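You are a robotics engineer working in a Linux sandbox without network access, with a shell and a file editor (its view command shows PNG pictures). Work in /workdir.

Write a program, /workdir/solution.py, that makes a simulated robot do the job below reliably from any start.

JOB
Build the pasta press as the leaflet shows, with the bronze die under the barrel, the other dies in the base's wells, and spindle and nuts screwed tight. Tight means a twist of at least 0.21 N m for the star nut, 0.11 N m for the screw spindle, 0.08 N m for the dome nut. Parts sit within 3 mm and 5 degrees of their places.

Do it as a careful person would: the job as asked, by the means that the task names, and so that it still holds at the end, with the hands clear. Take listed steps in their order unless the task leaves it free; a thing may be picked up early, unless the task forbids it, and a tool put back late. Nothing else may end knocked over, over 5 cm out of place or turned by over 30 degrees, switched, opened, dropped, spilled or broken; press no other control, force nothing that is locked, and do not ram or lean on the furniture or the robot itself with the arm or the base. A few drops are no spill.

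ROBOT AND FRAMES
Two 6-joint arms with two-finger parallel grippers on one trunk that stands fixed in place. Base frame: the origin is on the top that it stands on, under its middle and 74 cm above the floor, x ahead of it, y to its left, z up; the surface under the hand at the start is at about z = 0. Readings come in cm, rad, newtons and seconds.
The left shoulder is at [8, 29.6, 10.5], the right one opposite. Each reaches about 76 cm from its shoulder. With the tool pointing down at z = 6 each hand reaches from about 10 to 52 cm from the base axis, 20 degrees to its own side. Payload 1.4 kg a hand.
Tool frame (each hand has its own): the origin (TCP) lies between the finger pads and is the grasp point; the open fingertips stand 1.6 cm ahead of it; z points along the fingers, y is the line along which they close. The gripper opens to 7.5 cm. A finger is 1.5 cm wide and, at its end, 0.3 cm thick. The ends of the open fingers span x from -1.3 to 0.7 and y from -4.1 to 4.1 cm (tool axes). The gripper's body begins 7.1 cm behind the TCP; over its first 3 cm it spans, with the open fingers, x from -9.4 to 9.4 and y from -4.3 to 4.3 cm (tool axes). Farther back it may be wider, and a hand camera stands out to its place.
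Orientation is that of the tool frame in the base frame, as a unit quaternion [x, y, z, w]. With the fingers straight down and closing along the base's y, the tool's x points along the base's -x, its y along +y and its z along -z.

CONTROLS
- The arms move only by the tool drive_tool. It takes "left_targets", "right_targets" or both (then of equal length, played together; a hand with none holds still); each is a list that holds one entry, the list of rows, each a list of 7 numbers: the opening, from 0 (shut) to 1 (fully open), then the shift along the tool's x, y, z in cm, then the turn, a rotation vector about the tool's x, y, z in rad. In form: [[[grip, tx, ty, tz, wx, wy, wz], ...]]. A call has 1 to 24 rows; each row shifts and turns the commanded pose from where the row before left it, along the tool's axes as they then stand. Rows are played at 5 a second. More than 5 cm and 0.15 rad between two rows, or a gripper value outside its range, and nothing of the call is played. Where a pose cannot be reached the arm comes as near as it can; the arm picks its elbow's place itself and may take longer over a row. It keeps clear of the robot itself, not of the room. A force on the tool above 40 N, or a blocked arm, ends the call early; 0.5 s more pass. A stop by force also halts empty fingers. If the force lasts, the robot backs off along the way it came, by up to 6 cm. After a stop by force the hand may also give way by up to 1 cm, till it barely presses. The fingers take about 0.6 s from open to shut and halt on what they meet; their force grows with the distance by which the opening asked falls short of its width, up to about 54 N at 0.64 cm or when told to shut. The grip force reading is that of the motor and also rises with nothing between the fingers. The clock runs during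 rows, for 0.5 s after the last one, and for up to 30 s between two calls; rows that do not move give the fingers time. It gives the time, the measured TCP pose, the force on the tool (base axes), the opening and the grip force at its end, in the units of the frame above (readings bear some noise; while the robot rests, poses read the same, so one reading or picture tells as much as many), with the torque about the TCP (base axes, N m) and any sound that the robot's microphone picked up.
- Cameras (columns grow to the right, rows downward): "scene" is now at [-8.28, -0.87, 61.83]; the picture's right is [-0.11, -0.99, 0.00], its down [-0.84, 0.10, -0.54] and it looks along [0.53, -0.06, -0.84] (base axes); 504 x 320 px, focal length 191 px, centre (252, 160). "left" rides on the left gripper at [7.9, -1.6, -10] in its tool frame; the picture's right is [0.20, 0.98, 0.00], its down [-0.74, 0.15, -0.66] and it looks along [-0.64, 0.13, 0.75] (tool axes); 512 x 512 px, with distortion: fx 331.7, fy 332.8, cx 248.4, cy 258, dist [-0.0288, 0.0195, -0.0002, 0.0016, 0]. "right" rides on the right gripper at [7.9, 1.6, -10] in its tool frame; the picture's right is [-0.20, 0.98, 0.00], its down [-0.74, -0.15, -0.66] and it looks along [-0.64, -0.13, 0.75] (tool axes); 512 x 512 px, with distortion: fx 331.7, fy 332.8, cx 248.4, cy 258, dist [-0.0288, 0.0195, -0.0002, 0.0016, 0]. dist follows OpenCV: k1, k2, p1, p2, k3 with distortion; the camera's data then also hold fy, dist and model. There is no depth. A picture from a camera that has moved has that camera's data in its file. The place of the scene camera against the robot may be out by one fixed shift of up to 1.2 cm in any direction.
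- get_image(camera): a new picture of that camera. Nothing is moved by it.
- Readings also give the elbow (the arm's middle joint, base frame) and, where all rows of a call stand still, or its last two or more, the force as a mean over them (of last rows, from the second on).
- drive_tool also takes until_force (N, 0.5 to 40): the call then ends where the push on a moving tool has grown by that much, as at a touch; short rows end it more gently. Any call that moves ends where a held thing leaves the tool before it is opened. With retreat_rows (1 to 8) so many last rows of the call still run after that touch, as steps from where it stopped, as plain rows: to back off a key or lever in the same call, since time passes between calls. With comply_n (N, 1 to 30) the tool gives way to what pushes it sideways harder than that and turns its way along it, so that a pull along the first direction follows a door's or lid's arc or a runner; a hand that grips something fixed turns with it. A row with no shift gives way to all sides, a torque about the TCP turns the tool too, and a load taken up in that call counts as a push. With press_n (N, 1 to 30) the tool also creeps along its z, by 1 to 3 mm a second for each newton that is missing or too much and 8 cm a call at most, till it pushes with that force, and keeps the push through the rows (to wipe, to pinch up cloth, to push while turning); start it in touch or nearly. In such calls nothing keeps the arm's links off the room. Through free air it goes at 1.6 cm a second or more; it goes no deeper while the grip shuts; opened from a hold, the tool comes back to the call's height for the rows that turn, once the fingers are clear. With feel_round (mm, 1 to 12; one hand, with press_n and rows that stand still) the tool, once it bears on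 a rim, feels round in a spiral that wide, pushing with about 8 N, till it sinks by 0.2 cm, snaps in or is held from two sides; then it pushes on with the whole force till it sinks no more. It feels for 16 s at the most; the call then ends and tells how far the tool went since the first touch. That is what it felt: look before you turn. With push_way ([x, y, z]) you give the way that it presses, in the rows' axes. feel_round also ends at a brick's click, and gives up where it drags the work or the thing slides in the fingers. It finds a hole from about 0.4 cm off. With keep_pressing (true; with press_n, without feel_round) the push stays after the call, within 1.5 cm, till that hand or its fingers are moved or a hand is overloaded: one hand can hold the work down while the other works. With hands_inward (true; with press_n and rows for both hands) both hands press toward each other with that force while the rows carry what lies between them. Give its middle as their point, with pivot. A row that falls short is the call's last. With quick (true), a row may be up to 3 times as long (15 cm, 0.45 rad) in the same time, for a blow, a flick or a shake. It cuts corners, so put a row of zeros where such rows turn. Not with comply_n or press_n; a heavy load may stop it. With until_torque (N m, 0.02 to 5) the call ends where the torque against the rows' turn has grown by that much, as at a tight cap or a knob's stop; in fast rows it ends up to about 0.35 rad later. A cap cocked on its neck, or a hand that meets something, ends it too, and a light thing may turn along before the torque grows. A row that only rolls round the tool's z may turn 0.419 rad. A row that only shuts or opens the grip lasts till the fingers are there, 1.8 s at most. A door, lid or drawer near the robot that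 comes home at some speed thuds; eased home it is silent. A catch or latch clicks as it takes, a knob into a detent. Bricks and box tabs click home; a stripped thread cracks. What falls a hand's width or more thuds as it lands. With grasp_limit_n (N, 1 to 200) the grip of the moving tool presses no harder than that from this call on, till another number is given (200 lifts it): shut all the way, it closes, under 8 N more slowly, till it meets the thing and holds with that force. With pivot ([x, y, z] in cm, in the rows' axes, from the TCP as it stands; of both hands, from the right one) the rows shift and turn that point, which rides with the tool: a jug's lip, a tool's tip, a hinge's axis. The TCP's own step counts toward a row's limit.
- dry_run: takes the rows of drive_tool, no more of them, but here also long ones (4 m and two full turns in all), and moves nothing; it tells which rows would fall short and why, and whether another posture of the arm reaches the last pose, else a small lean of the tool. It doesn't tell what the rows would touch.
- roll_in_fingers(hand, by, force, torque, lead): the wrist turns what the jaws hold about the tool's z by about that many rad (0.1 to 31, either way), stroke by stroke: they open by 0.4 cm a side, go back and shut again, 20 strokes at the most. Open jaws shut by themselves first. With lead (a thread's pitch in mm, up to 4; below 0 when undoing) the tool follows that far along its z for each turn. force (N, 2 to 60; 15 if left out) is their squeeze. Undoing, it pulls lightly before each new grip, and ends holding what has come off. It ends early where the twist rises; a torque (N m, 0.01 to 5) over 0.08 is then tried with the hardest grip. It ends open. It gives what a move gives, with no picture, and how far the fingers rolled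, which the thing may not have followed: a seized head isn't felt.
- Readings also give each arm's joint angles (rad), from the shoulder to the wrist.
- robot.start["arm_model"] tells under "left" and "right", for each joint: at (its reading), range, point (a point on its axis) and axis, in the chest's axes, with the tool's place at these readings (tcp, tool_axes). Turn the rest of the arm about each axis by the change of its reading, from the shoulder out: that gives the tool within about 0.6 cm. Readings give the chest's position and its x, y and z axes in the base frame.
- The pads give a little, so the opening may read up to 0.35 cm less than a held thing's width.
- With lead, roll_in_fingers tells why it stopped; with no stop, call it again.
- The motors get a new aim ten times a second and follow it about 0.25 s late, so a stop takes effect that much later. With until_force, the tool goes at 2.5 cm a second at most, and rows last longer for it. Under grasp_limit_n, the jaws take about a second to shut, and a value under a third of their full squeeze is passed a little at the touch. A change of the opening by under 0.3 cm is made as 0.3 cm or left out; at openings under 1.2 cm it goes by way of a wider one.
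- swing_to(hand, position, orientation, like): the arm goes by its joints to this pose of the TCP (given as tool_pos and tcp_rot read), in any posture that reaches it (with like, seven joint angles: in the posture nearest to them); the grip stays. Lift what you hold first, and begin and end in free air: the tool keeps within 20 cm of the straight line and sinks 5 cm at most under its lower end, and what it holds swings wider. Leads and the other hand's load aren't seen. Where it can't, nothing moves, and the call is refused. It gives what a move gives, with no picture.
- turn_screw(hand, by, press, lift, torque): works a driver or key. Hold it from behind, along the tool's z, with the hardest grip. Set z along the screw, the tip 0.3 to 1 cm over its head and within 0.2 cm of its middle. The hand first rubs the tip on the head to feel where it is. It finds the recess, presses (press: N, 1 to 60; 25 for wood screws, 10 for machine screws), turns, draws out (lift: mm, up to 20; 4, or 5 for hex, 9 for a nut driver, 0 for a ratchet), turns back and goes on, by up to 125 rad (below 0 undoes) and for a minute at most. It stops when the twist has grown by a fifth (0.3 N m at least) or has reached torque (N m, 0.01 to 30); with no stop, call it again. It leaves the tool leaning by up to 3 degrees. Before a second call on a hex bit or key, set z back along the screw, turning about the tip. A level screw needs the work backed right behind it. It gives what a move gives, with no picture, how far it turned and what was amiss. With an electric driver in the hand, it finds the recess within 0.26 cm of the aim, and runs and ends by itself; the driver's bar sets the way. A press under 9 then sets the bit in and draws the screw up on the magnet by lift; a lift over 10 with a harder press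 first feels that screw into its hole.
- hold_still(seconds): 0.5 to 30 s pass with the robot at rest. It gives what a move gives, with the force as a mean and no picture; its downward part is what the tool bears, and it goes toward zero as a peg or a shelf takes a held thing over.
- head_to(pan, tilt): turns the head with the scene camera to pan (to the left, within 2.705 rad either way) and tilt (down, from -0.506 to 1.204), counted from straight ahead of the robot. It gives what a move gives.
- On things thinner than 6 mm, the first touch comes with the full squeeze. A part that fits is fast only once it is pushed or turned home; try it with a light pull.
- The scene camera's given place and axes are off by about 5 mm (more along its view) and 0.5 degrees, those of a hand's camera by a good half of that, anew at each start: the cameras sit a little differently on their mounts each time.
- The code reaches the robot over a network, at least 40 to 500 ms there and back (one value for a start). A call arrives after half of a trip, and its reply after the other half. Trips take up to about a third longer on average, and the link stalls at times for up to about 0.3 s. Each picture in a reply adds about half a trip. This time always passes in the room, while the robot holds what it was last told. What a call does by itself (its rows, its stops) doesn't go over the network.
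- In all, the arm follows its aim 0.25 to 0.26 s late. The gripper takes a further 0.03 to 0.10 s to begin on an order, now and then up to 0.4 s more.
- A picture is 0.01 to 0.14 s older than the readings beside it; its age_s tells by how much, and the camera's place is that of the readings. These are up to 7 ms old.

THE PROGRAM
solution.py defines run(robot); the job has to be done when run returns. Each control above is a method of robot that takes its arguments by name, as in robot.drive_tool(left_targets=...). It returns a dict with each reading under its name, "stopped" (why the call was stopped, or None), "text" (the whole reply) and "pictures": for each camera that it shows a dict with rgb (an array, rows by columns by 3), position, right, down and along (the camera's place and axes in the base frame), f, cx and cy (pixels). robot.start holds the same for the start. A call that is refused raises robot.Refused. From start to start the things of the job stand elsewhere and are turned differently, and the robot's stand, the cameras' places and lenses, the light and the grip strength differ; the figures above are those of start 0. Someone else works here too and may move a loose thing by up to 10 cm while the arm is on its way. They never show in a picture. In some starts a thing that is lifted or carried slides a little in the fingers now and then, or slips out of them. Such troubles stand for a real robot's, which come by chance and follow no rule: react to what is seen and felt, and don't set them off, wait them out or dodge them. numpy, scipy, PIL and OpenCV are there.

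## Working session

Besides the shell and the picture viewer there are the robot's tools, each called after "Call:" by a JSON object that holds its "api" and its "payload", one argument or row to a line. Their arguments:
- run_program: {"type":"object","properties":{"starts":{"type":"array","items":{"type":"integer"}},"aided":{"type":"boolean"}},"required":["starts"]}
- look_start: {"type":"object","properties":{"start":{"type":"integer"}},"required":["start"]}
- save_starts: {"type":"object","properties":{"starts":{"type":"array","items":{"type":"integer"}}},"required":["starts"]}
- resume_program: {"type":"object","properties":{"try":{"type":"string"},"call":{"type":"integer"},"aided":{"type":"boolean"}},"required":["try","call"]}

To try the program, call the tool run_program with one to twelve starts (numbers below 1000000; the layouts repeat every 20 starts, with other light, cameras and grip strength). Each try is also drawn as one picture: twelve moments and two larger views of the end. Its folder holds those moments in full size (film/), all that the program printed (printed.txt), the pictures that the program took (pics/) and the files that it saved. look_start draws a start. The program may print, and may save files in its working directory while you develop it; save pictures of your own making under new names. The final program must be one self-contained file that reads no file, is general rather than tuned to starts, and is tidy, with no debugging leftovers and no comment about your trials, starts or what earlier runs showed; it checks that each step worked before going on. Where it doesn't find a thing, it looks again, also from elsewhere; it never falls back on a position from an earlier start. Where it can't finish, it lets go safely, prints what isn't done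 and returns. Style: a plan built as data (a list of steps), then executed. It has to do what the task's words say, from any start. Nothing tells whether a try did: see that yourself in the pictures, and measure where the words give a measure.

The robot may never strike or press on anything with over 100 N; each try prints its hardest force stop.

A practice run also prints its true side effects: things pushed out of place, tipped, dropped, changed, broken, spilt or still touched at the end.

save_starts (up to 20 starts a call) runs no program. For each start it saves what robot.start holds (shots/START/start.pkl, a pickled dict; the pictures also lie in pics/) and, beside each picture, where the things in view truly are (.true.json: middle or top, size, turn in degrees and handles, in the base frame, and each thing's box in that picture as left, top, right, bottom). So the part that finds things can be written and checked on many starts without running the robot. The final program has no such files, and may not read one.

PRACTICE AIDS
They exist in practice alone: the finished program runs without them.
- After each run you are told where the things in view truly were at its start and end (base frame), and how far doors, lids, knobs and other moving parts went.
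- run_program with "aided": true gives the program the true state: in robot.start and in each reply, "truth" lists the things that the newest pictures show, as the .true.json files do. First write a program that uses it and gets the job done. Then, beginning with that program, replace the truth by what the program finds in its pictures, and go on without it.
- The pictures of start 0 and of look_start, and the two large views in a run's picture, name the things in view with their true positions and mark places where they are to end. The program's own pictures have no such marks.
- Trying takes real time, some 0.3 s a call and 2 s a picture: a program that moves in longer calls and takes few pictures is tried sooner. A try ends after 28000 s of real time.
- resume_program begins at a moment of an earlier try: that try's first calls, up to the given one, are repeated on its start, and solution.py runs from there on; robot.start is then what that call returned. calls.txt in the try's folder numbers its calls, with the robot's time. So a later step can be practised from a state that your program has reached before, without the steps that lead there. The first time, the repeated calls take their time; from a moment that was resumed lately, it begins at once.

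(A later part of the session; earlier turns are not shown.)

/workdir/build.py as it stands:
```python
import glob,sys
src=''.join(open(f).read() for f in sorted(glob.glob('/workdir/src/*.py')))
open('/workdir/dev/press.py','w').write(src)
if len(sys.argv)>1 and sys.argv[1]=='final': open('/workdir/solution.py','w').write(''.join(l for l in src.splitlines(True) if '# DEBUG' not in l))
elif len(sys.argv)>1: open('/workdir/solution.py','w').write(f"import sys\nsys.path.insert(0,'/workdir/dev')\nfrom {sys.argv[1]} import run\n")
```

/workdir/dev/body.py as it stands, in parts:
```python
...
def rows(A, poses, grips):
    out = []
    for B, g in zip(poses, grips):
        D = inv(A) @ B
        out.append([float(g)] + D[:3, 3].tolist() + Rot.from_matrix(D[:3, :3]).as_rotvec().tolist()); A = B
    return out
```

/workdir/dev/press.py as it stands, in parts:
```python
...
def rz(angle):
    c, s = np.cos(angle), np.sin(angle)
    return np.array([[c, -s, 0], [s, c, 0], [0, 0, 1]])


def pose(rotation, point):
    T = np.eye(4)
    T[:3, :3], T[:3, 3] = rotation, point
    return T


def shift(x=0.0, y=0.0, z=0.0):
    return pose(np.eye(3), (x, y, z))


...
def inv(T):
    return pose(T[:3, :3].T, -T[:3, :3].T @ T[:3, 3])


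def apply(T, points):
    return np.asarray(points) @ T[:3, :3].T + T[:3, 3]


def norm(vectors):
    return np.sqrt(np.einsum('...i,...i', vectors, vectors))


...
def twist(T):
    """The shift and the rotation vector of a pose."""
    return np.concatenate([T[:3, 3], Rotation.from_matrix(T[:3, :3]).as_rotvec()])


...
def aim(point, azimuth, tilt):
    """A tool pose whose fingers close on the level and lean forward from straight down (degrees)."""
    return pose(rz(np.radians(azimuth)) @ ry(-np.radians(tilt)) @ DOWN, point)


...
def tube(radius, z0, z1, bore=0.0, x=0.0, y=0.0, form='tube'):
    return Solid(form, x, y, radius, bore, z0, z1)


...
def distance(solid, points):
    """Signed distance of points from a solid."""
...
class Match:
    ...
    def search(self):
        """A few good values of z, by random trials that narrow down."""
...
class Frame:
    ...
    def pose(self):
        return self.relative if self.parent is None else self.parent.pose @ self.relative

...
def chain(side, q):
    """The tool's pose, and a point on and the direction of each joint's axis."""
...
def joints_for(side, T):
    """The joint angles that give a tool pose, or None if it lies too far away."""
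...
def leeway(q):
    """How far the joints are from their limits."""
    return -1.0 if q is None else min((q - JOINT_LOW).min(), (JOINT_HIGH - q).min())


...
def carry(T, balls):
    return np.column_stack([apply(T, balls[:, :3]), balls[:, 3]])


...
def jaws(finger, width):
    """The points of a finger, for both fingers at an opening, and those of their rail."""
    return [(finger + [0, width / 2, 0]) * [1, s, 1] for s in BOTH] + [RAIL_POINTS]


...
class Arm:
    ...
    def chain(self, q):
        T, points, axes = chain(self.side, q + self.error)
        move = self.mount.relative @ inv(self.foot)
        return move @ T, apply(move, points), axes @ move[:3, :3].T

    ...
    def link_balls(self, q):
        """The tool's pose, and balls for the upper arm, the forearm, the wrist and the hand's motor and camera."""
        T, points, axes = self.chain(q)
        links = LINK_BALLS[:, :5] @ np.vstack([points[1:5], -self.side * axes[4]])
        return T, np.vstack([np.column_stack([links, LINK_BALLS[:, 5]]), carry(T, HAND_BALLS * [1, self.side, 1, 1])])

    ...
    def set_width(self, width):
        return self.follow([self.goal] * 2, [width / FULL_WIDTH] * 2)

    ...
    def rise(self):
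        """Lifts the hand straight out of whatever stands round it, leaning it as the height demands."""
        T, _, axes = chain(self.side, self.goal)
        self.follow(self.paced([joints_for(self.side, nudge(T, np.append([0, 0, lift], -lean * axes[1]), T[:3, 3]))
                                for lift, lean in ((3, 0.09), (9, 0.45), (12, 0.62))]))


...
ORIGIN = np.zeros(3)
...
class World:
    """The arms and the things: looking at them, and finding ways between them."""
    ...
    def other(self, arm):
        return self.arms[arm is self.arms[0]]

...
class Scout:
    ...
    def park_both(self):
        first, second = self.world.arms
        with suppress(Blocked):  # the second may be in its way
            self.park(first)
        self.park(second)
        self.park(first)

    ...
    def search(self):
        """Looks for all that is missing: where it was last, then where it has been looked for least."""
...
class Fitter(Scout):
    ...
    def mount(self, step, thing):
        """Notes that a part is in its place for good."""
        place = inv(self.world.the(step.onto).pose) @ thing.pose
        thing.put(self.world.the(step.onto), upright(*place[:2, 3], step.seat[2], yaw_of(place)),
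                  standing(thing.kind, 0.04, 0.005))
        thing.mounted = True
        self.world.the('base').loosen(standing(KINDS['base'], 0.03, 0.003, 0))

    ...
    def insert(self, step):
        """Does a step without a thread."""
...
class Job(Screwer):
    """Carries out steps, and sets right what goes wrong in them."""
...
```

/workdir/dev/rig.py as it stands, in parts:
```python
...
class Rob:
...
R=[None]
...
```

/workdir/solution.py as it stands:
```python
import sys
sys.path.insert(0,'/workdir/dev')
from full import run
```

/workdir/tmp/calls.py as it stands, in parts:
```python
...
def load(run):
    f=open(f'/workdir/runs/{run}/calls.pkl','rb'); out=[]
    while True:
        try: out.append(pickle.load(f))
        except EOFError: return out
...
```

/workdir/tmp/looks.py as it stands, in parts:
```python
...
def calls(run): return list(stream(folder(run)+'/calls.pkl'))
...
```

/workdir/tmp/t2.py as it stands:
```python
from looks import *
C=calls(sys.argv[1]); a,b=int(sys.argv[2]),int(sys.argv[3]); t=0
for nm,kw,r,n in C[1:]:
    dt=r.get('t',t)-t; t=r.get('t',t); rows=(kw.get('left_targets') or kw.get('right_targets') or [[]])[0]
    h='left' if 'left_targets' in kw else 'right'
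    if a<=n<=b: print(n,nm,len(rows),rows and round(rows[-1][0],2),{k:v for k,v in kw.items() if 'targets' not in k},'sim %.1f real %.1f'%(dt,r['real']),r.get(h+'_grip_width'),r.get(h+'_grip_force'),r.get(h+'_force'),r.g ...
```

```bash
cd /workdir/tmp; cat looks.py; python3 g2.py 029_start157 85 90; echo; python3 g2.py 029_start149 45 53; python3 t2.py 029_start157 84 90; sed -n 270,310p ../runs/029_start149/log.txt | cut -c1-220
```

```text
import sys,glob,pickle,cv2,json; sys.path.insert(0,'/workdir/dev'); sys.path.insert(0,'/workdir/tmp')
from rig import *
def folder(run): return sorted(glob.glob(f'/workdir/runs/{run}*'))[0]
def stream(f):
    f=open(f,'rb')
    while True:
        try: yield pickle.load(f)
        except (EOFError,pickle.UnpicklingError): return
def calls(run): return list(stream(folder(run)+'/calls.pkl'))
def views(run,ids):
    """n -> (cam, view, world, shares)"""
    run=folder(run); L={l[0]:l for l in stream(run+'/looks.pkl') if l[0] in ids}; P={n:r for nm,k,r,n in stream(run+'/calls.pkl') if nm=='get_image'}; out={}
    files=dict(zip(P,sorted((f for f in glob.glob(run+'/pics/*.png') if '/000_' not in f),key=lambda f:int(f.split('/')[-1].split('_')[0]))[-len(P):]))
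    for n in sorted(L):
        _,cam,vp,w,sh=L[n]; p=P[n]['pictures'][cam]
        if 'rgb' not in p: p['rgb']=cv2.imread(files[n])[:,:,::-1].copy()
        v=View(p,w.head if cam=='scene' else w.arms[cam=='right'].camera); v.pose=vp; out[n]=(cam,v,w,sh)
    return out
def tile(n,cam,v,w,sh,c=None,half=None,size=400,t=None,dots=True):
    H,W=v.rgb.shape[:2]
    if c is None: c,half=(W/2,H/2),W/2
    S=size/(2*half)*(1 if cam=='scene' else -1); M=np.array([[S,0,size/2-S*c[0]],[0,S,size/2-S*c[1]]])
    im=cv2.warpAffine(v.rgb[:,:,::-1],M,(size,size),flags=cv2.INTER_CUBIC)
    for u,s in zip(w.things,sh):
        if s is None or not dots: continue
        for p in Match(v,u.kind.lines or u.kind.shape,u.pose,np.zeros((6,1)),u.middle,w.cover(v.eye,[u])).edges(np.zeros(1))[1]:
            q=M@[*p,1]; cv2.circle(im,(int(q[0]*16),int(q[1]*16)),16,(0,255,255) if u is t else (0,255,0) if s>SEEN else (255,0,255),-1,cv2.LINE_AA,4)
    cv2.putText(im,f'{n} {cam}',(5,15),0,.5,(255,255,255),1); return im
def sheet(tiles,cols=4):
    while len(tiles)%cols and len(tiles)>cols: tiles.append(0*tiles[0])
    cv2.imwrite('/workdir/tmp/m0.png',np.vstack([np.hstack(tiles[i:i+cols]) for i in range(0,len(tiles),cols)]))
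  STOP [15.85, -12.09, 3.53] ["row 4 (row 4: the arm would meet the robot's body; short by 0.8 cm and 0.0 rad)"]

  STOP [-4.33, 13.17, 37.66] ["row 21 (row 21: the arm would meet the robot's body; short by 1.0 cm and 0.052 rad)"]
  STOP [-1.12, 13.28, 37.53] ['row 3 (row 3: the arm would meet the other arm; short by 0.8 cm and 0.017 rad)']
84 get_image 0 [] {'camera': 'right'} sim 0.0 real 2.2 None None None None
85 drive_tool 24 0.42 {} sim 9.1 real 12.9 3.17 0.0 [-0.7, 4.0, -3.4] [-0.03, -0.01, -0.08]
86 drive_tool 13 0.42 {} sim 3.2 real 5.9 3.17 0.0 [1.3, -1.0, 2.4] [0.14, 0.02, -0.06]
87 get_image 0 [] {'camera': 'left'} sim 0.0 real 2.3 None None None None
88 drive_tool 2 0.42 {} sim 1.5 real 2.2 3.17 0.1 [0.6, 0.0, 2.5] [0.11, 0.06, -0.05]
89 drive_tool 5 0.42 {} sim 1.5 real 2.5 3.17 0.1 [-0.5, -1.2, 2.4] [0.11, 0.01, -0.02]
90 drive_tool 11 0.42 {} sim 2.9 real 4.3 3.17 0.1 [-0.2, 6.3, -0.7] [-0.03, -0.07, 0.0]
  40  152.5    look left rack 0.84 d1.3; steel die 0.72 d1.3; washer 0.96 d1.5; washer 0.75 d1.6; long pillar 0.92 d1.5; short pillar 0.82 d1.4; long pillar 0.76 d1.3
  40  152.5         sight black 0.05 0.01 31.25 54.25 1.28 [0.37 0.36 0.35]
  40  152.5         sight black 0.04 0.00 46.75 34.75 -1.07 [0.33 0.33 0.34]
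  40  152.5         sight black -0.01 0.01 48.75 54.75 0.19 [0.36 0.35 0.34]
  40  152.5         sight black -0.02 0.02 44.75 36.75 -0.69 [0.35 0.36 0.38]
  40  152.5         sight black -0.04 0.00 48.75 30.75 -0.46 [0.31 0.31 0.33]
  40  152.5       option star nut 0.41 [30.97 53.94] 1.04
  40  152.5       option star nut -0.24 [49.07 54.41] 0.10
  40  152.5       option star nut -0.29 [44.26 38.28] -0.78
  40  152.5 search ['star nut'] [36.  8.  0.]
  42  161.8    travel left [0.7 0.3 -1.5 mm 0.1 0.0 1.3 deg]
  43  161.8    look left rack 0.99 d2.1; base 0.80 d2.2; bronze die 0.71 d2.2; star nut 0.90 d2.1; leaflet 0.98 d2.3
  43  161.8         sight black 0.03 0.01 34.25 -1.75 -2.35 [0.4  0.34 0.29]
  43  161.8         sight black -0.02 0.00 11.25 21.25 2.70 [0.27 0.27 0.27]
  43  161.8         sight black -0.06 0.00 11.25 28.25 2.54 [0.29 0.28 0.27]
  43  161.8         sight black -0.08 0.00 11.25 25.25 1.91 [0.35 0.34 0.33]
  43  161.8         sight black -0.08 0.11 13.75 14.25 3.21 [0.52 0.38 0.34]
  43  161.8       option star nut 0.39 [10.73 25.37] 1.61
  43  161.8       option star nut 0.29 [11.13 28.06] 2.92
  43  161.8       option star nut 0.17 [34.05 -2.21] -2.49
  43  161.8       option star nut -0.04 [14.33 14.07] -2.86
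  43  161.8       option star nut -0.11 [10.39 21.3 ] 3.11
  43  161.8 search ['star nut'] [14. 34.  0.]
  46  179.7    travel right [0.5 1.2 0.1 mm -0.2 0.1 -0.3 deg]
  47  179.7    look right rack 0.91 d2.9; base 0.86 d3.0; crosshead 0.93 d3.0; spindle 0.85 d2.9; washer 0.73 d3.0; washer 0.76 d3.0; long pillar 1.00 d2.9
  47  179.7         sight black 0.16 0.00 27.25 52.75 1.29 [0.23 0.22 0.21]
  47  179.7         sight black 0.15 0.05 17.75 28.75 1.56 [0.49 0.23 0.2 ]
  47  179.7         sight black 0.15 0.00 39.25 51.75 1.09 [0.3  0.27 0.25]
  47  179.7         sight black 0.12 0.00 29.75 50.75 1.23 [0.36 0.34 0.31]
  47  179.7         sight black 0.12 0.00 35.25 51.25 1.14 [0.33 0.3  0.27]
  47  179.7       option star nut 0.47 [18.12 29.69] 1.58
  47  179.7       option star nut 0.31 [30.65 49.55] 1.43
  47  179.7       option star nut 0.08 [34.55 50.67] 1.04
  47  179.7       option star nut -0.36 [39.4 51.1] 1.28
  47  179.7 search ['star nut'] [-2. 38.  0.]
  48  187.2 NOTE right hand out of reach, approached as far as the arm can row 21 (row 21: the arm would meet the robot's body; short by 1.0 cm and 0.052 rad)
  49  192.2    travel left [-1.3 1.4 -1.0 mm -0.4 -0.3 -0.4 deg]
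  52  195.1 NOTE right hand out of reach, approached as far as the arm can row 3 (row 3: the arm would meet the other arm; short by 0.8 cm and 0.017 rad)
```

View /workdir/runs/029_start149/film.png

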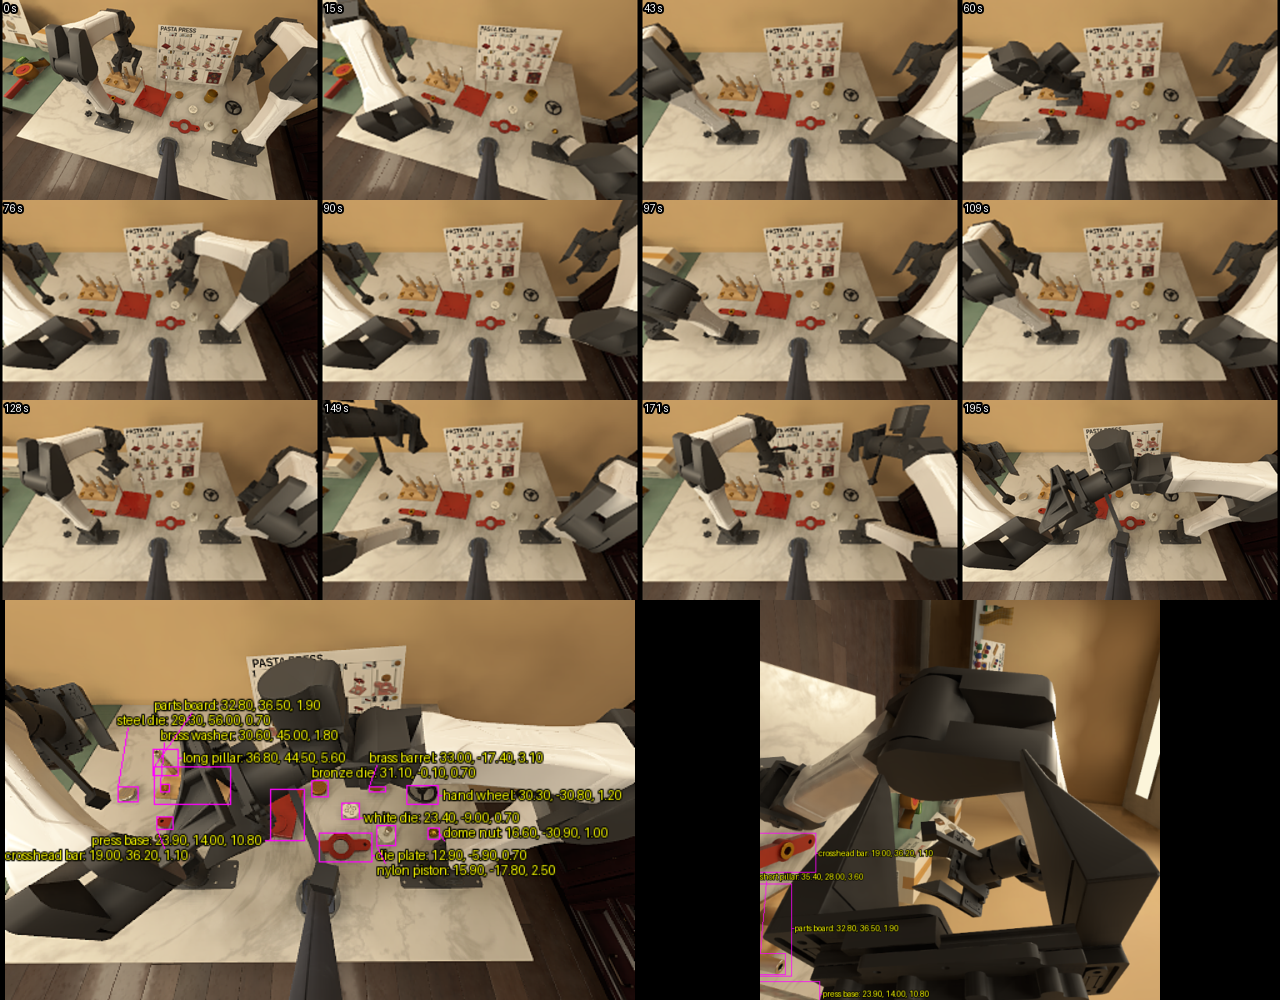

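```bash
cd /workdir; cat dev/probe.py; cat dev/full.py; cat dev/rig.py | head -80; cat tmp/foot3.py | head -60
```

```text
from rig import *
def run(robot):
    rob=R[0]=Rob(robot); job=Job(rob); rob.job=job; w=job.world; out=[]
    for a in w.arms: a.rise()
    job.park_both(); rng=np.random.default_rng(1); k=0
    while k<170:
        a=w.arms[k%2]; own=k%5==4; foot=(a if own else w.other(a)).foot[:3,3]*[1,1,0]
        ang=np.radians(rng.uniform(-100,100) if own else rng.uniform(-10,75))*(a.side if own else -a.side); u=rz(ang)[:,0]
        z=rng.choice([1,1,2,4,4,7,9,12]); p=foot+[0,0,z]; tilt=rng.choice([0,10,20] if own else [10,20,30,40,45,50])
        d=p+10*u-a.foot[:3,3]; az=np.degrees(np.arctan2(d[1],d[0]))+rng.uniform(-90,90)*(1 if own else .5)
        Ts=[aim(p+r*u,az,tilt) for r in (17,7,4)]; qs=[joints_for(a.side,T) for T in Ts]
        if min(leeway(q) for q in qs[:2])<.05: continue
        width=rng.choice([3.5,4.1,5.5,6.4]); at=a.command; rows=[]
        for T in [chain(a.side,q)[0] for q in np.linspace(a.goal,qs[0],9)[1:]]+[aim(p+r*u,az,tilt) for r in np.arange(16,3,-1)]:
            rows.append([width/7.5]+twist(inv(at)@T).tolist()); at=T
        try: r=robot.dry_run(**{a.name+'_targets':[rows]})
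        except robot.Refused as e: r={'text':str(e)}
        if k<3: print(r['text'][:700])
        out.append((a.name,own,p,u,az,tilt,width,r['text'],w.other(a).q)); k+=1
    pickle.dump(out,open('probe.pkl','wb'))
"""the whole program with logs; cfg: resume [run, call], until, skip, limit (real s), fix (code)"""
from rig import *
class Enough(Exception): pass
_do,_survey,_init,_recover=Job.do,Job.survey,Job.__init__,Job.recover
def crack(job,step):
    thing=job.world.the(step.part); stroke=job.planner.stroke(thing,job.seat(step),(0,step.short),None); arm=stroke.arm
    busy=job.arc(step,stroke,0,stroke.start-np.linspace(0,stroke.size,6)); job.go(arm,busy[0],busy,stroke.opening)
    job.swing_back(step,stroke,0); arm.follow([arm.goal],[0.0])
    for turn in np.arange(0.04,min(stroke.size,1.1),0.04):
        arm.follow(job.arc(step,stroke,0,[stroke.start-turn]*2)); log('   crack',np.degrees(turn),np.degrees(job.turned(step,stroke)),job.twist_felt(step,arm),arm.width,[t['yaw'] for t in R[0].truth if t['name']=='dome nut'])
    arm.set_width(stroke.opening); job.world.back_off(arm)
def run(robot):
    rob,old,first,cfg=begin(robot); count=[-1]
    if 'layouts' in cfg:
        far=lambda n:sum(min([norm(T[:2,3]-tpose(t)[:2,3]) for name,T in pickle.load(open(f'/workdir/dev/layouts/full{n}.pkl','rb')) if name==NAME.get(t['name'],t['name'])],default=0) for t in robot.start['truth'])
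        n=min(range(20),key=far); print('layout',n); cfg.update(cfg['layouts'].get(str(n),{}))
    def init(j,r):
        if old: j.__dict__.update(old.__dict__)
        else: _init(j,r)
        rob.job=j
    def survey(j):
        if not old: _survey(j); save(j,0)
        job=j; exec(cfg.get('fix',''))
    def do(j,step):
        count[0]+=1; k=count[0]
        if k<(first or 0) or k in cfg.get('skip',[]): return
        if k>=cfg.get('until',99) or time.time()-rob.t0>cfg.get('limit',1e9): raise Enough
        _do(j,step)
        near=(inv(j.world.the('base').pose)@j.seat(step))[:3,3]; got=true_place(rob,step.part,near)
        if got: log('TRUE',step.part,got[0],'tilt',got[1],'wanted',near)
        save(j,k+1)
        if k==cfg.get('crack'): crack(j,step)
    def recover(j,step,failures):
        save(j,count[0])
        if failures>cfg.get('patience',9) or time.time()-rob.t0>cfg.get('limit',1e9): raise Enough
        _recover(j,step,failures)
    Job.__init__,Job.survey,Job.do,Job.recover=init,survey,do,recover
    try: press.run(rob)
    except Enough: print('enough at',count[0])
    except Exception: log(traceback.format_exc()[-1200:]); print('CRASH at',count[0],traceback.format_exc()[-200:])
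    print('real',round(time.time()-rob.t0),'cpu',round(time.process_time()))
"""development rig: call counting, overlays, state pickles"""
import press, pickle, time, os, json, traceback
from press import *
np.set_printoptions(precision=2,suppress=True,linewidth=170)
NAME={'press base':'base','brass washer':'washer','crosshead bar':'crosshead','brass barrel':'barrel','nylon piston':'piston','hand wheel':'wheel','screw spindle':'spindle'}
def tpose(t):
    T=upright(*t['centre'][:2],t['foot_top_z'][0],np.radians(t['yaw']+90))
    return T@shift(x=3) if t['name']=='press base' else T
def lean(r):
    return {**r,'pictures':{c:{k:v for k,v in p.items() if k!='rgb'} for c,p in r.get('pictures',{}).items()}}
class Rob:
    def __init__(s,robot,n=0):
        s._r=robot; s.start=robot.start; s.Refused=robot.Refused; s.n=n; s.t=robot.start.get('t',0); s.last=robot.start; s.f=open('calls.pkl','wb'); s.t0=time.time(); s.known={}; s.truth=[]; s.job=None
        pickle.dump(('start',{},robot.start,n),s.f); s.watch(robot.start)
    def watch(s,r):
        if not r.get('truth'): return
        s.truth=r['truth']; held={a.load.name for a in s.job.world.arms if a.load} if s.job else ()
        for t in r['truth']:
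            name=NAME.get(t['name'],t['name']); old=s.known.setdefault(name,[]); now=np.array(t['centre']+[t['tilt']/20]); most=2 if name in('short pillar','long pillar','washer','star nut') else 1
            d=[norm(now-o) for o in old]
            if len(old)<most and min(d,default=9)>1.5: old.append(now); continue
            k=int(np.argmin(d))
            if d[k]>.45:
                if len(old)==2:
                    rest=[np.array(u['centre']+[u['tilt']/20]) for u in r['truth'] if u['name']==t['name'] and u is not t]
                    if rest and norm(rest[0]-old[k])<.45: k=1-k
                if name not in held and R[0]: log('    truth',name,old[k][:3],'->',now[:3],'tilt',t['tilt'])
                old[k]=now
    def __getattr__(s,name):
        if name.startswith('_'): raise AttributeError(name)
        f=getattr(s._r,name)
        def call(**k):
            t0=time.time(); r=f(**k); r['real']=time.time()-t0; s.n+=1; s.t=r.get('t',s.t)
            if 't' in r: s.last=r
            s.watch(r)
            pickle.dump((name,k,lean(r),s.n),s.f); s.f.flush()
            if r.get('stopped'): log('STOPPED',r['stopped'])
            for key in r:
                if 'sound' in key or 'heard' in key or 'out of reach' in key: log('NOTE',key,r[key])
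            return r
        return call
R=[None]
def fmt(a):
    if isinstance(a,(float,np.floating)): return f'{a:.2f}'
    if isinstance(a,np.ndarray) and a.shape==(6,): return '['+' '.join(f'{10*x:.1f}' for x in a[:3])+' mm '+' '.join(f'{np.degrees(x):.1f}' for x in a[3:])+' deg]'
    return str(a)
LOGF=[None]
def log(*a):
    if LOGF[0] is None: LOGF[0]=open('log.txt','w')
    print(f'{R[0].n:4d} {R[0].t:6.1f}',*[fmt(x) for x in a],file=LOGF[0],flush=True)
press.log=log
_study=World.study; _view=View.__init__
def view_init(v,picture,camera): _view(v,picture,camera); v.n=R[0].n if R[0] else 0
View.__init__=view_init
def study(w,views,things,suspect=None):
    before={t:t.middle-views[0].eye for t in things}
    sh=_study(w,views,things,suspect)
    cams=[next((a.name for a in w.arms if a.camera is view.camera),'scene') for view in views]
    log('   look',*cams,'; '.join(f'{t.name} {s:.2f} d{10*norm(t.middle-views[0].camera.pose[:3,3]-before[t]):.1f}' for t,s in sh.items() if s is not None))
    rob=w.robot; w.robot=None; pairs=[a.pairs for a in w.arms]
    for a in w.arms: a.robot=None; a.pairs=[]
    with open('looks.pkl','ab') as f:
        cov=w.belief.covariance; poses=[view.camera.pose for view in views]; w.belief.covariance=None
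        for cam,view,T in zip(cams,views,poses): pickle.dump((view.n,cam,T,w,[sh.get(t) for t in w.things]),f)
    w.belief.covariance=cov; w.robot=rob
    for a,p in zip(w.arms,pairs): a.robot=rob; a.pairs=p
    return sh
World.study=study
def set_robot(job,robot):
    job.world.robot=robot
    for a in job.world.arms: a.robot=robot
def save(job,tag):
    rob=job.world.robot; set_robot(job,None); os.makedirs('st',exist_ok=True)
    pickle.dump((job,tag),open(f'st/{rob.n}.pkl','wb')); set_robot(job,rob); log('SAVED',tag,'real',round(time.time()-rob.t0),'cpu',round(time.process_time()))
def true_place(rob,name,near):
    """the true pose of a thing in the true base's frame, nearest to a place in that frame"""
    b=[t for t in rob.truth if t['name']=='press base']
    ts=[t for t in rob.truth if NAME.get(t['name'],t['name'])==name]
    if b and ts: rob.base=tpose(b[0])
    if not ts or not hasattr(rob,'base'): return None
from looks import *
import re
from scipy.optimize import least_squares
class Rb: pass
rb=Rb(); rb.start=calls('028')[0][2]; w=World(rb); D=[]
for name,own,p,u,az,tilt,width,text,oq in pickle.load(open('../runs/028_start140/probe.pkl','rb')):
    a=w.arms[name=='right']; m=re.search(r'\(row (\d+): ([^;]*); short by ([\d.]+)',text)
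    if not m: continue
    row,why,short=int(m[1]),m[2],float(m[3]); r=17-(row-8)+short
    if row<=9 or 'meet' not in why: continue
    T=aim(p+r*u,az,tilt); q=joints_for(a.side,T); a.mount.relative=a.foot; a.offsets.values=-SAG
    fine=np.vstack([(FINGER_POINTS+[0,width/2,0])*[1,s,1] for s in BOTH]+[RAIL_POINTS]); fine=carry(T,np.insert(fine,3,0,1))
    balls=np.vstack([a.link_balls(q)[1][8:],fine]); o=a if own else w.other(a)
    D.append(dict(body='body' in why,own=own,balls=balls,p=p*[1,1,0],T=T,side=o.side,oq=oq,q=q,short=short,width=width,name=name))
if __name__=='__main__':
  B=[d for d in D if d['body']]
  def gap(x,d):
    g=distance(box(x[0],x[1],-5,x[2],x=x[4]),d['balls'][:,:3]-d['p'])-d['balls'][:,3]; return g
  for sel in (B,):
    r=least_squares(lambda x:[gap(x,d).min()-x[3] for d in sel],[3.7,10,7,2,0],loss='soft_l1',f_scale=.3); print(r.x,np.std(r.fun))
    for d,f in sorted(zip(sel,r.fun),key=lambda t:t[1]):
        k=np.argmin(gap(r.x,d)); print('%.1f'%f,d['name'][0],d['own'],d['short'],(d['balls'][k,:3]-d['p']).round(1),apply(inv(d['T']),d['balls'][k,:3]).round(1),d['width'])
```

```bash
cd /workdir/tmp; cat > b1.py <<'E'
from looks import *
np.set_printoptions(precision=1,suppress=True,linewidth=200)
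for run,ns,h in (('029_start157',(89,102,114,126),'left'),('029_start149',(48,52),'right')):
    C=calls(run)
    for nm,kw,r,n in C:
        if n in ns and nm=='drive_tool':
            T=pose(Rotation.from_quat(r[h+'_tcp_rot']).as_matrix(),r[h+'_tool_pos']); q=joints_for(SIDES[h],T); _,P,A=chain(SIDES[h],q)
            print(n,q.round(2).tolist(),'elbow',P[2],'wrist',P[3],'heel',P[4],'tcp',T[:3,3],'z',T[:3,2],'cam',apply(T,[8.7,1.7*SIDES[h],-10.9]),'rail',apply(T,[[-9.2,4.3,-7],[-9.2,-4.3,-7]]).ravel())
E
python3 b1.py; python3 - <<'E'
import pickle
s=pickle.load(open('/workdir/shots/0/start.pkl','rb')); print(s.keys()); print(s['text'][:1500]); print(s['pictures']['scene']['position'])
E
```

```text
89 [1.44, 0.34, 1.87, 0.39, 1.95, 0.49] elbow [ 7.4 19.4 35.4] wrist [10.5 -3.7 25.7] heel [11.  -7.5 19.4] tcp [ 15.8 -12.1   3.5] z [ 0.4 -0.4 -0.8] cam [ 5.4 -3.3  6.8] rail [ 20.8 -11.6  14.8  14.5 -17.5  14.5]
102 [1.48, 0.34, 1.86, 0.39, 2.09, 0.63] elbow [ 7.  19.2 35.4] wrist [ 9.2 -4.  25.8] heel [ 9.6 -7.9 19.5] tcp [ 16.1 -12.6   4.3] z [ 0.5 -0.4 -0.7] cam [ 4.3 -5.3  6.4] rail [ 20.1 -10.8  15.8  14.7 -17.5  15.6]
114 [1.44, 0.34, 1.86, 0.39, 1.93, 0.5] elbow [ 7.4 19.2 35.3] wrist [10.5 -3.9 25.7] heel [11.  -7.7 19.3] tcp [ 15.6 -12.2   3.4] z [ 0.4 -0.4 -0.8] cam [ 5.2 -3.4  6.9] rail [ 20.8 -11.9  14.6  14.4 -17.6  14.4]
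126 [1.48, 0.36, 1.87, 0.36, 2.09, 0.63] elbow [ 7.1 18.7 35.2] wrist [ 9.3 -4.2 24.9] heel [ 9.6 -8.  18.6] tcp [ 16.1 -12.5   3.3] z [ 0.5 -0.4 -0.7] cam [ 4.3 -5.2  5.5] rail [ 20.2 -10.9  14.8  14.8 -17.5  14.5]
48 [1.52, -0.12, 1.73, 0.11, 1.02, 1.31] elbow [  6.  -31.1  36.7] wrist [ 7.1 -6.4 41.7] heel [ 7.4  0.9 40.6] tcp [-4.3 13.2 37.7] z [-0.5  0.9 -0.1] cam [-6.8 -0.6 39.1] rail [ 5.9 11.8 44.4  7.8 11.6 36. ]
52 [1.46, -0.13, 1.73, 0.14, 1.04, 1.26] elbow [  5.8 -31.5  36.7] wrist [ 8.7 -7.1 42.1] heel [ 9.5  0.2 40.9] tcp [-1.1 13.3 37.5] z [-0.4  0.9 -0.1] cam [-4.7 -0.2 38.8] rail [ 8.7 11.1 44.7 10.9 10.8 36.4]
dict_keys(['stopped', 'text', 't', 'left_tool_pos', 'left_tcp_rot', 'left_force', 'left_wrist_torque', 'left_grip_width', 'left_grip_force', 'left_joint angles', 'left_elbow', 'right_tool_pos', 'right_tcp_rot', 'right_force', 'right_wrist_torque', 'right_grip_width', 'right_grip_force', 'right_joint angles', 'right_elbow', 'chest position', 'chest axes', 'head pan, tilt', 'pictures', 'arm_model'])
t: 0.0
left_tool_pos: [38.83, 22.12, 13.65]
left_tcp_rot: [0.002, 1.0, -0.003, -0.003]
left_force: [-0.3, -0.3, -0.3]
left_wrist_torque: [-0.01, -0.05, 0.0]
left_grip_width: 7.49
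left_grip_force: 0.1
left_joint angles: [0.206, 0.435, 0.0, 1.248, 1.463, 1.562, 0.199]
left_elbow: [18.8, 27.3, 34.4]
right_tool_pos: [39.82, -29.44, 12.47]
right_tcp_rot: [0.002, 1.0, 0.005, -0.004]
right_force: [0.4, 0.4, 0.0]
right_wrist_torque: [0.01, 0.0, 0.01]
right_grip_width: 7.49
right_grip_force: 0.1
right_joint angles: [0.009, 0.443, 0.0, 1.285, 1.422, 1.56, 0.012]
right_elbow: [19.3, -29.89, 34.4]
chest position: [-0.02, -0.0, 10.51]
chest axes: [[1.0, 0.0, 0.0], [0.0, 1.0, 0.0], [0.0, 0.0, 1.0]]
head pan, tilt: [-0.113, 1.005]
[-8.28 -0.87 61.83]
```

```bash
cd /workdir
cat > dev/probe2.py <<'E'
from rig import *
def run(robot):
    rob=R[0]=Rob(robot); job=Job(rob); rob.job=job; w=job.world; out=[]
    for a in w.arms: a.rise()
    job.park_both(); rng=np.random.default_rng(1); k=0
    for a in w.arms: a.set_width(3.0)
    while k<230:
        a=w.arms[k%2]; z=rng.choice([1,2,3,4,6,8,10,12,15,18,22,26,30,35,40,45,50,55]); p=np.array([-z*.13,0,z])
        ang=-a.side*np.radians(rng.uniform(-60,110)); u=rz(ang)[:,0]
        cam=rng.random()<.5 and z>2; probe=np.array([8.7,1.7*a.side,-10.9]) if cam else np.array([0,0,1.5])
        for _ in range(300):
            R_=aim(ORIGIN,rng.uniform(-180,180),rng.uniform(-10,100))[:3,:3]
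            Ts=[pose(R_,p+r*u-R_@probe) for r in range(16,-1,-1)]; qs=[joints_for(a.side,T) for T in Ts[0:14:4]]
            if min(leeway(q) for q in qs)<.05: continue
            body=a.body(qs[2],3.0); balls=np.vstack([body.links,body.fine])
            if balls[:,2].min()<0 or body.elbow_room<1: continue
            d=norm(balls[:,:2]+balls[:,2:3]*[.13,0])-balls[:,3]
            if norm(balls[d.argmin(),:3]-(p+8*u))<3.5: break
        else: continue
        at=a.command; rows=[]
        for T in [chain(a.side,q)[0] for q in np.linspace(a.goal,qs[0],9)[1:]]+Ts[1:]:
            rows.append([.4]+twist(inv(at)@T).tolist()); at=T
        try: r=robot.dry_run(**{a.name+'_targets':[rows]})
        except robot.Refused as e: r={'text':str(e)}
        if k<2: print(r['text'][:500])
        out.append((a.name,cam,p,u,Ts,r['text'],w.other(a).q)); k+=1
    pickle.dump(out,open('probe.pkl','wb'))
E
python3 build.py probe2; cat solution.py; cd dev; cat fake.py | head -40
```

```text
import sys
sys.path.insert(0,'/workdir/dev')
from probe2 import run
"""kinematic stand-in for the robot: no pictures, exact following"""
import pickle, numpy as np
from press import *
class Fake:
    class Refused(Exception): pass
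    def __init__(s,n):
        s.start=pickle.load(open(f'/workdir/shots/{n}/start.pkl','rb')); s.t=0; s.calls=0
        import json; s.start['truth']=json.load(open(f'/workdir/shots/{n}/pics/000_scene.true.json'))['things']
        s.T={h:pose(Rotation.from_quat(s.start[h+'_tcp_rot']).as_matrix(),s.start[h+'_tool_pos']) for h in SIDES}; s.w={h:7.5 for h in SIDES}
        s.q={h:joints_for(SIDES[h],s.T[h]) for h in SIDES}
    def reply(s):
        r={'stopped':None,'pictures':s.start['pictures'],'t':s.t,'text':''}; s.calls+=1; s.t+=.3
        for h in SIDES:
            T=chain(SIDES[h],s.q[h])[0]
            r[h+'_tcp_rot']=Rotation.from_matrix(T[:3,:3]).as_quat(); r[h+'_tool_pos']=T[:3,3]; r[h+'_grip_width']=s.w[h]
            r[h+'_force']=r[h+'_wrist_torque']=r[h+'_mean force']=[0,0,0]
        return r
    def drive_tool(s,**k):
        for h in SIDES:
            for row in k.get(h+'_targets',[[]])[0]:
                assert norm(row[1:4])<=5 and norm(row[4:])<=.15
                s.T[h]=s.T[h]@pose(Rotation.from_rotvec(row[4:]).as_matrix(),row[1:4]); s.w[h]=row[0]*7.5; s.t+=.2
                q=joints_for(SIDES[h],s.T[h]); s.q[h]=np.clip(s.q[h],q-LAG,q+LAG)
        s.t+=.5; return s.reply()
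    def get_image(s,camera): return s.reply()
    def head_to(s,**k): return s.reply()
```

Call:
{"api": "run_program", "payload": {
  "starts": [149],
  "aided": true
}}

```text
start 149: the program ran to its end; ended at 38 s after 236 calls; force stops 0; side effects: none; picture: runs/030_start149/film.png
truly, at the start (base frame, cm): press base middle [23.9, 14.0, 10.8], turned -100.0 degrees; short pillar middle [36.3, 39.0, 3.6], turned -95.0 degrees; long pillar middle [36.8, 44.5, 5.6], turned -95.0 degrees; brass washer middle [30.6, 45.0, 1.8], turned -95.0 degrees; short pillar middle [35.4, 28.0, 3.6], turned -95.0 degrees; long pillar middle [35.9, 33.5, 5.6], turned -95.0 degrees; brass washer middle [30.1, 39.5, 1.8], turned -95.0 degrees; die plate middle [12.9, -5.9, 0.7], turned -88.0 degrees; crosshead bar middle [19.0, 36.2, 1.1], turned -98.0 degrees; bronze die middle [31.1, -0.1, 0.7], turned -91.0 degrees; white die middle [23.4, -9.0, 0.7], turned -74.0 degrees; brass barrel middle [33.0, -17.4, 3.1], turned -72.0 degrees; nylon piston middle [15.9, -17.8, 2.5], turned -92.0 degrees; hand wheel middle [30.3, -30.8, 1.2], turned -99.0 degrees; star nut middle [14.1, 48.4, 1.0], turned -104.0 degrees; star nut middle [7.1, 44.9, 1.0], turned -115.0 degrees
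truly, at the end (base frame, cm): press base middle [23.9, 14.0, 10.8], turned -100.0 degrees; short pillar middle [36.3, 39.0, 3.6], turned -95.0 degrees; long pillar middle [36.8, 44.5, 5.6], turned -95.0 degrees; brass washer middle [30.6, 45.0, 1.8], turned -95.0 degrees; short pillar middle [35.4, 28.0, 3.6], turned -95.0 degrees; long pillar middle [35.9, 33.5, 5.6], turned -95.0 degrees; brass washer middle [30.1, 39.5, 1.8], turned -95.0 degrees; die plate middle [12.9, -5.9, 0.7], turned -88.0 degrees; crosshead bar middle [19.0, 36.2, 1.1], turned -98.0 degrees; bronze die middle [31.1, -0.1, 0.7], turned -91.0 degrees; white die middle [23.4, -9.0, 0.7], turned -74.0 degrees; steel die middle [29.3, 56.0, 0.7], turned -104.0 degrees; brass barrel middle [33.0, -17.4, 3.1], turned -72.0 degrees; nylon piston middle [15.9, -17.8, 2.5], turned -92.0 degrees; hand wheel middle [30.3, -30.8, 1.2], turned -99.0 degrees; screw spindle middle [29.1, 31.3, 6.8], turned -95.0 degrees
left hand would fall short: row 6, 7, 8, 9, 10, 11, 12, 13, 14, 15, 16, 17, 18, 19, 20, 21, 22, 23, 24 (row 6: the arm would meet the robot's body; short by 1.5 cm and 0.07 rad; no clear posture reaches the last pose from here; it does with the tool turned by [-0.436, -0.244, 0.157] rad about the base axes)
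right hand would fall short: row 22, 23, 24 (row 22: the arm would meet the robot's body; short by 0.6 cm and 0.0 rad; no clear posture reaches the last pose from here)
```

```bash
cd /workdir/tmp; cat > b2.py <<'E'
from looks import *
import re
from scipy.optimize import least_squares
np.set_printoptions(precision=1,suppress=True,linewidth=200)
class Rb: pass
rb=Rb(); rb.start=calls('030')[0][2]; w=World(rb); D=[]
for name,cam,p,u,Ts,text,oq in pickle.load(open('../runs/030_start149/probe.pkl','rb')):
    a=w.arms[name=='right']; m=re.search(r'\(row (\d+): ([^;]*); short by ([\d.]+)',text)
    if not m: continue
    row,why,short=int(m[1]),m[2],float(m[3]); r=16-(row-8)+short
    if row<=9 or 'body' not in why: continue
    T=shift(*(r-16)*u)@Ts[0]; q=joints_for(a.side,T); a.mount.relative=a.foot; a.offsets.values=-SAG
    fine=carry(T,np.insert(np.vstack(jaws(HULL_POINTS,3.0)),3,0,1))
    balls=np.vstack([a.link_balls(q)[1][8:],fine])
    D.append(dict(balls=balls,p=p,T=T,q=q,short=short,name=name,cam=cam,tip=p+r*u,r=r))
if __name__=='__main__':
  print(len(D))
  for d in sorted(D,key=lambda d:(d['p'][2],d['cam'],np.arctan2(abs(d['tip'][1]),d['tip'][0]-d['p'][0]))): print('C' if d['cam'] else 'f',d['tip'],end=' | ')
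E
python3 b2.py
```

```text
149
f [6.3 0.2 2. ] | f [6.2 0.3 2. ] | f [6.1 1.1 2. ] | f [ 6.4 -2.3  2. ] | f [6.1 3.  2. ] | f [5.4 2.9 2. ] | f [ 5.6 -3.3  2. ] | f [10.  -6.9  2. ] | f [4.3 3.4 2. ] | f [ 4.1 -6.1  2. ] | f [-0.3 -6.1  2. ] | f [6.6 0.3 3. ] | f [ 6.7 -0.7  3. ] | f [ 5.5 -4.6  3. ] | f [3.9 4.4 3. ] | f [2.9 5.6 3. ] | C [6.4 2.9 3. ] | C [ 4.8 -5.   3. ] | f [6.9 1.2 4. ] | f [4.6 4.2 4. ] | f [-2.2 -6.3  4. ] | C [6.2 3.3 4. ] | C [5.5 4.2 4. ] | C [ 5.  -4.8  4. ] | C [ 4.2 -5.5  4. ] | f [ 4.3 -0.   6. ] | f [4.6 2.5 6. ] | f [3.4 3.9 6. ] | f [2.8 4.5 6. ] | C [5.6 1.5 6. ] | C [4.5 2.5 6. ] | C [ 5.1 -3.2  6. ] | C [ 4.5 -3.7  6. ] | C [8.4 7.2 6. ] | C [2.1 4.7 6. ] | C [2.  4.8 6. ] | C [ 2.2 -5.3  6. ] | C [-1.3 -6.2  6. ] | f [ 4.9 -0.9  8. ] | f [4.4 0.9 8. ] | f [ 5.  -2.1  8. ] | f [ 4.  -3.5  8. ] | f [3.8 3.5 8. ] | f [ 3.7 -3.8  8. ] | f [3.6 3.8 8. ] | f [ 2.1 -3.5  8. ] | f [ 2.6 -4.6  8. ] | f [-0.2  3.8  8. ] | C [ 4.7 -1.5  8. ] | C [4.6 1.8 8. ] | C [3.3 3.6 8. ] | C [2.4 4.3 8. ] | C [-0.3 -4.9  8. ] | C [-1.6 -4.5  8. ] | C [-1.6  4.5  8. ] | f [ 4.2 -1.  10. ] | f [ 3.8 -3.2 10. ] | f [-1.1  2.2 10. ] | f [-2.2 -2.9 10. ] | C [ 4.2  0.1 10. ] | C [ 4.2  1.1 10. ] | C [ 2.6  3.7 10. ] | C [ 2.3  4.2 10. ] | C [ 0.7 -4.3 10. ] | f [ 2.5 -2.  12. ] | f [ 1.9  2.9 12. ] | f [ 1.6 -3.1 12. ] | f [ 0.9  3.4 12. ] | f [ 0.8  4.1 12. ] | C [ 2.4  1.9 12. ] | C [ 2.1  1.9 12. ] | C [ 1.5 -2.9 12. ] | C [ 1. -3. 12.] | C [ 0.7  3.  12. ] | C [ 0.4 -3.1 12. ] | C [-1.9  3.5 12. ] | C [-2.   3.4 12. ] | C [-2.   3.4 12. ] | f [ 1.7  0.6 15. ] | f [ 1.7 -0.8 15. ] | f [ 1.8 -1.7 15. ] | f [ 1.3  2.5 15. ] | f [ 1.3  2.5 15. ] | f [ 1.1 -2.6 15. ] | f [-1.1 -2.2 15. ] | f [-1.6 -2.  15. ] | f [-2.5  2.8 15. ] | C [ 1.7  1.3 15. ] | C [ 0.9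  1.8 15. ] | C [-0.5  3.3 15. ] | C [-0.8 -3.4 15. ] | f [ 1.2 -0.5 18. ] | f [ 0.2 -0.5 18. ] | f [-0.  -0.7 18. ] | f [ 0.5  1.9 18. ] | f [ 0.2  2.4 18. ] | C [ 0.9  1.1 18. ] | C [ 0.2 -0.9 18. ] | C [ 0.6  1.1 18. ] | C [ 0.4  1.1 18. ] | C [ 0.3  1.7 18. ] | C [ 0.5  1.9 18. ] | C [ 0.2 -1.8 18. ] | C [ 0.2  2.2 18. ] | C [ 0.2  2.3 18. ] | C [ 2.1 -4.2 18. ] | C [-0.8 -2.9 18. ] | C [-2.4 -3.1 18. ] | f [-1.  -1.4 22. ] | f [-1.2  1.9 22. ] | f [-1.4 -2.  22. ] | f [-2.7 -2.  22. ] | f [-3.   0.8 22. ] | f [-3.  -0.8 22. ] | f [-4.1 -3.5 22. ] | C [-0.7  0.3 22. ] | C [-0.8  0.3 22. ] | C [-0.8 -0.6 22. ] | C [-0.5  0.8 22. ] | C [-0.6  1.  22. ] | C [-0.9 -0.9 22. ] | C [-0.8 -1.2 22. ] | C [-1.3  2.1 22. ] | f [-2.1 -0.6 26. ] | f [-2.  -1.2 26. ] | f [-2.  -1.3 26. ] | f [-2.8 -0.7 26. ] | f [-3.4  1.6 26. ] | f [-3.5  0.4 26. ] | f [-3.5  0.6 26. ] | C [-1.9 -0.9 26. ] | C [-2.1  0.8 26. ] | C [-1.9 -1.2 26. ] | C [-1.3 -2.7 26. ] | C [-2.7  3.7 26. ] | f [-3.3  0.  30. ] | f [-3.4 -0.2 30. ] | f [-3.   0.6 30. ] | f [-3.2  0.7 30. ] | f [-3.5 -0.6 30. ] | f [-3.8  0.6 30. ] | C [-3.2  0.  30. ] | C [-3.3 -0.  30. ] | C [-3.1  0.2 30. ] | C [-3.2  0.2 30. ] | C [-3.1  0.4 30. ] | C [-3.3 -0.4 30. ] | C [-3.4  1.2 30. ] | C [-2.9  3.3 45. ] | 
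```

```bash
cd /workdir/tmp; cat > b3.py <<'E'
from b2 import *
def M(x): return (tube(x[0],-5,x[1]),tube(x[2],0,x[3]),tube(x[4],9,16,x=x[5]),tube(x[6],16,24,x=x[7]),tube(x[8],24,70,x=x[9]))
def gap(x,d): return np.min([distance(s,d['balls'][:,:3])-d['balls'][:,3] for s in M(x)],0)-.4
x0=[4.8,4,2.7,10,2,-1.8,2.3,-4.2,3,-8]
r=least_squares(lambda x:[gap(x,d).min() for d in D],x0,loss='soft_l1',f_scale=.3); np.set_printoptions(precision=2); print(r.x,np.std(r.fun),np.percentile(r.fun,[0,5,25,50,75,95,100]))
for x in (r.x,[4.9,4.0,2.8,10,2.2,-1.9,2.6,-4.6,4,-8.5]):
  f=np.array([gap(x,d).min() for d in D]); print(np.percentile(f,[0,5,25,50,75,95,100]))
  for k in np.argsort(-f)[:8]:
    d=D[k]; j=gap(x,d).argmin(); print('%.2f'%f[k],d['cam'],d['balls'][j],apply(inv(d['T']),d['balls'][j,:3]))
E
python3 b3.py
```

```text
[ 4.96  4.03  2.73  9.79  1.33 -1.27  1.69 -4.49  1.36 -6.82] 0.6620729823740585 [-0.78 -0.49 -0.13  0.01  0.19  0.93  5.25]
[-0.78 -0.49 -0.13  0.01  0.19  0.93  5.25]
5.25 False [ 7.98 -7.    3.65  0.  ] [-1.53  2.03  0.81]
4.15 True [8.35 7.15 6.   1.8 ] [  8.7   1.7 -10.9]
1.54 True [-2.89  3.26 45.    1.8 ] [  8.7  -1.7 -10.9]
1.08 False [-0.79 -1.72 17.41  0.  ] [0.68 1.5  1.55]
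0.97 True [-2.67  3.73 26.    1.8 ] [  8.7  -1.7 -10.9]
0.95 True [-6.15 -3.54 26.84  0.9 ] [  3.8    0.98 -11.5 ]
0.94 False [-1.26 -1.53 17.33  0.  ] [0.68 1.5  1.55]
0.93 False [-3.15 -0.34 25.33  0.  ] [ 0.68 -1.5   1.55]
[-3.63 -1.37 -0.8  -0.18 -0.    0.51  5.31]
5.31 False [ 7.98 -7.    3.65  0.  ] [-1.53  2.03  0.81]
4.22 True [8.35 7.15 6.   1.8 ] [  8.7   1.7 -10.9]
0.88 False [ 0.13 -0.78 17.28  0.  ] [0.72 2.26 0.08]
0.82 False [-0.9   0.98 18.69  0.  ] [-0.7   1.8   1.55]
0.65 False [-3.48  0.56 25.32  0.  ] [ 0.68 -1.8   1.55]
0.64 False [-1.28 -1.48 17.26  0.  ] [0.72 2.26 0.08]
0.56 False [-3.55 -0.19 26.66  0.  ] [-0.7  -1.8   1.55]
0.52 False [-3.6  -0.46 26.66  0.  ] [-0.7  -1.8   1.55]
```

```bash
cd /workdir; grep -n "star nut\|search" runs/029_start149/log.txt | grep -v "look" | cut -c1-200 | awk '!/option/ || ($7>0.3)' | head -70; grep -n "star nut" runs/029_start157/log.txt | grep -v "look" | awk '!/option/ || ($7>0.45)' | cut -c1-200 | head -40
```

```text
134:   6   15.9       option star nut 0.42 [ 24.61 -45.05] -1.55
135:   6   15.9       option star nut 0.38 [ 17.12 -45.55] -1.05
136:   6   15.9       option star nut 0.31 [13.86 44.57] 1.73
149:   8   43.4       option star nut 0.38 [20.61 42.68] -1.59
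187:  19   83.0       option star nut 0.32 [14.11 -5.44] -1.88
197:  22   91.8       option star nut 0.40 [ 24.11 -45.48] -0.51
198:  22   91.8       option star nut 0.36 [14.54 45.9 ] 1.46
199:  22   91.8       option star nut 0.31 [15.02 49.65] 1.77
202:  22   91.8 search ['star nut', 'star nut'] [ 6. 48.  0.]
210:  24   97.0       option star nut 0.90 [ 7.56 45.16] 0.61
211:  24   97.0 found star nut 0.90 [ 7.56 45.16] 0.61
212:  24   97.0       option star nut 0.32 [14.55 48.62] 0.83
213:  24   97.0 search ['star nut'] [22. 72.  0.]
221:  26  102.5 search ['star nut'] [42. 28.  0.]
229:  29  114.7       option star nut 0.53 [38.11 37.71] 1.54
231:  29  114.7 search ['star nut'] [ 34. -18.   0.]
239:  31  120.5       option star nut 0.44 [ 12.39 -30.66] -2.16
240:  31  120.5       option star nut 0.44 [ 29.83 -27.97] -1.44
244:  31  120.5 search ['star nut'] [ 10. -46.   0.]
252:  34  129.2       option star nut 0.48 [  3.04 -49.16] 2.59
253:  34  129.2       option star nut 0.38 [ -0.44 -45.91] 2.68
256:  34  129.2 search ['star nut'] [-2.  8.  0.]
264:  37  141.5       option star nut 0.51 [ 3.57 -3.18] -2.16
268:  37  141.5 search ['star nut'] [42. 48.  0.]
276:  40  152.5       option star nut 0.41 [30.97 53.94] 1.04
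279:  40  152.5 search ['star nut'] [36.  8.  0.]
287:  43  161.8       option star nut 0.39 [10.73 25.37] 1.61
292:  43  161.8 search ['star nut'] [14. 34.  0.]
300:  47  179.7       option star nut 0.47 [18.12 29.69] 1.58
301:  47  179.7       option star nut 0.31 [30.65 49.55] 1.43
304:  47  179.7 search ['star nut'] [-2. 38.  0.]
125:   6   17.0       option star nut 0.78 [19.81 29.41] 1.37
126:   6   17.0 found star nut 0.78 [19.81 29.41] 1.37
219:  21   93.0       option star nut 0.53 [25.05 25.33] 0.98
220:  21   93.0       option star nut 0.52 [16.15 45.81] 0.56
224:  21   93.0 search ['star nut'] [ 4. 48.  0.]
232:  23   99.1       option star nut 0.68 [16.61 45.11] 0.79
233:  23   99.1 found star nut 0.68 [16.61 45.11] 0.79
298:  95  263.9 forget star nut
304:  95  263.9       option star nut 0.46 [16.33 46.17] 1.66
309:  95  263.9 search ['star nut'] [16.46 45.17  1.  ]
317:  97  270.5       option star nut 0.80 [16.25 45.39] 0.78
318:  97  270.5 found star nut 0.80 [16.25 45.39] 0.78
330: 107  295.1 forget star nut
336: 107  295.1       option star nut 0.48 [ 33.62 -33.21] -1.22
341: 107  295.1 search ['star nut'] [16.24 45.4   1.  ]
349: 109  302.1       option star nut 0.91 [16.14 45.28] 1.83
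350: 109  302.1 found star nut 0.91 [16.14 45.28] 1.83
363: 119  329.6 forget star nut
374: 119  329.6 search ['star nut'] [16.12 45.3   1.  ]
382: 121  337.3       option star nut 0.90 [16.19 45.26] -1.30
383: 121  337.3 found star nut 0.90 [16.19 45.26] -1.30
```

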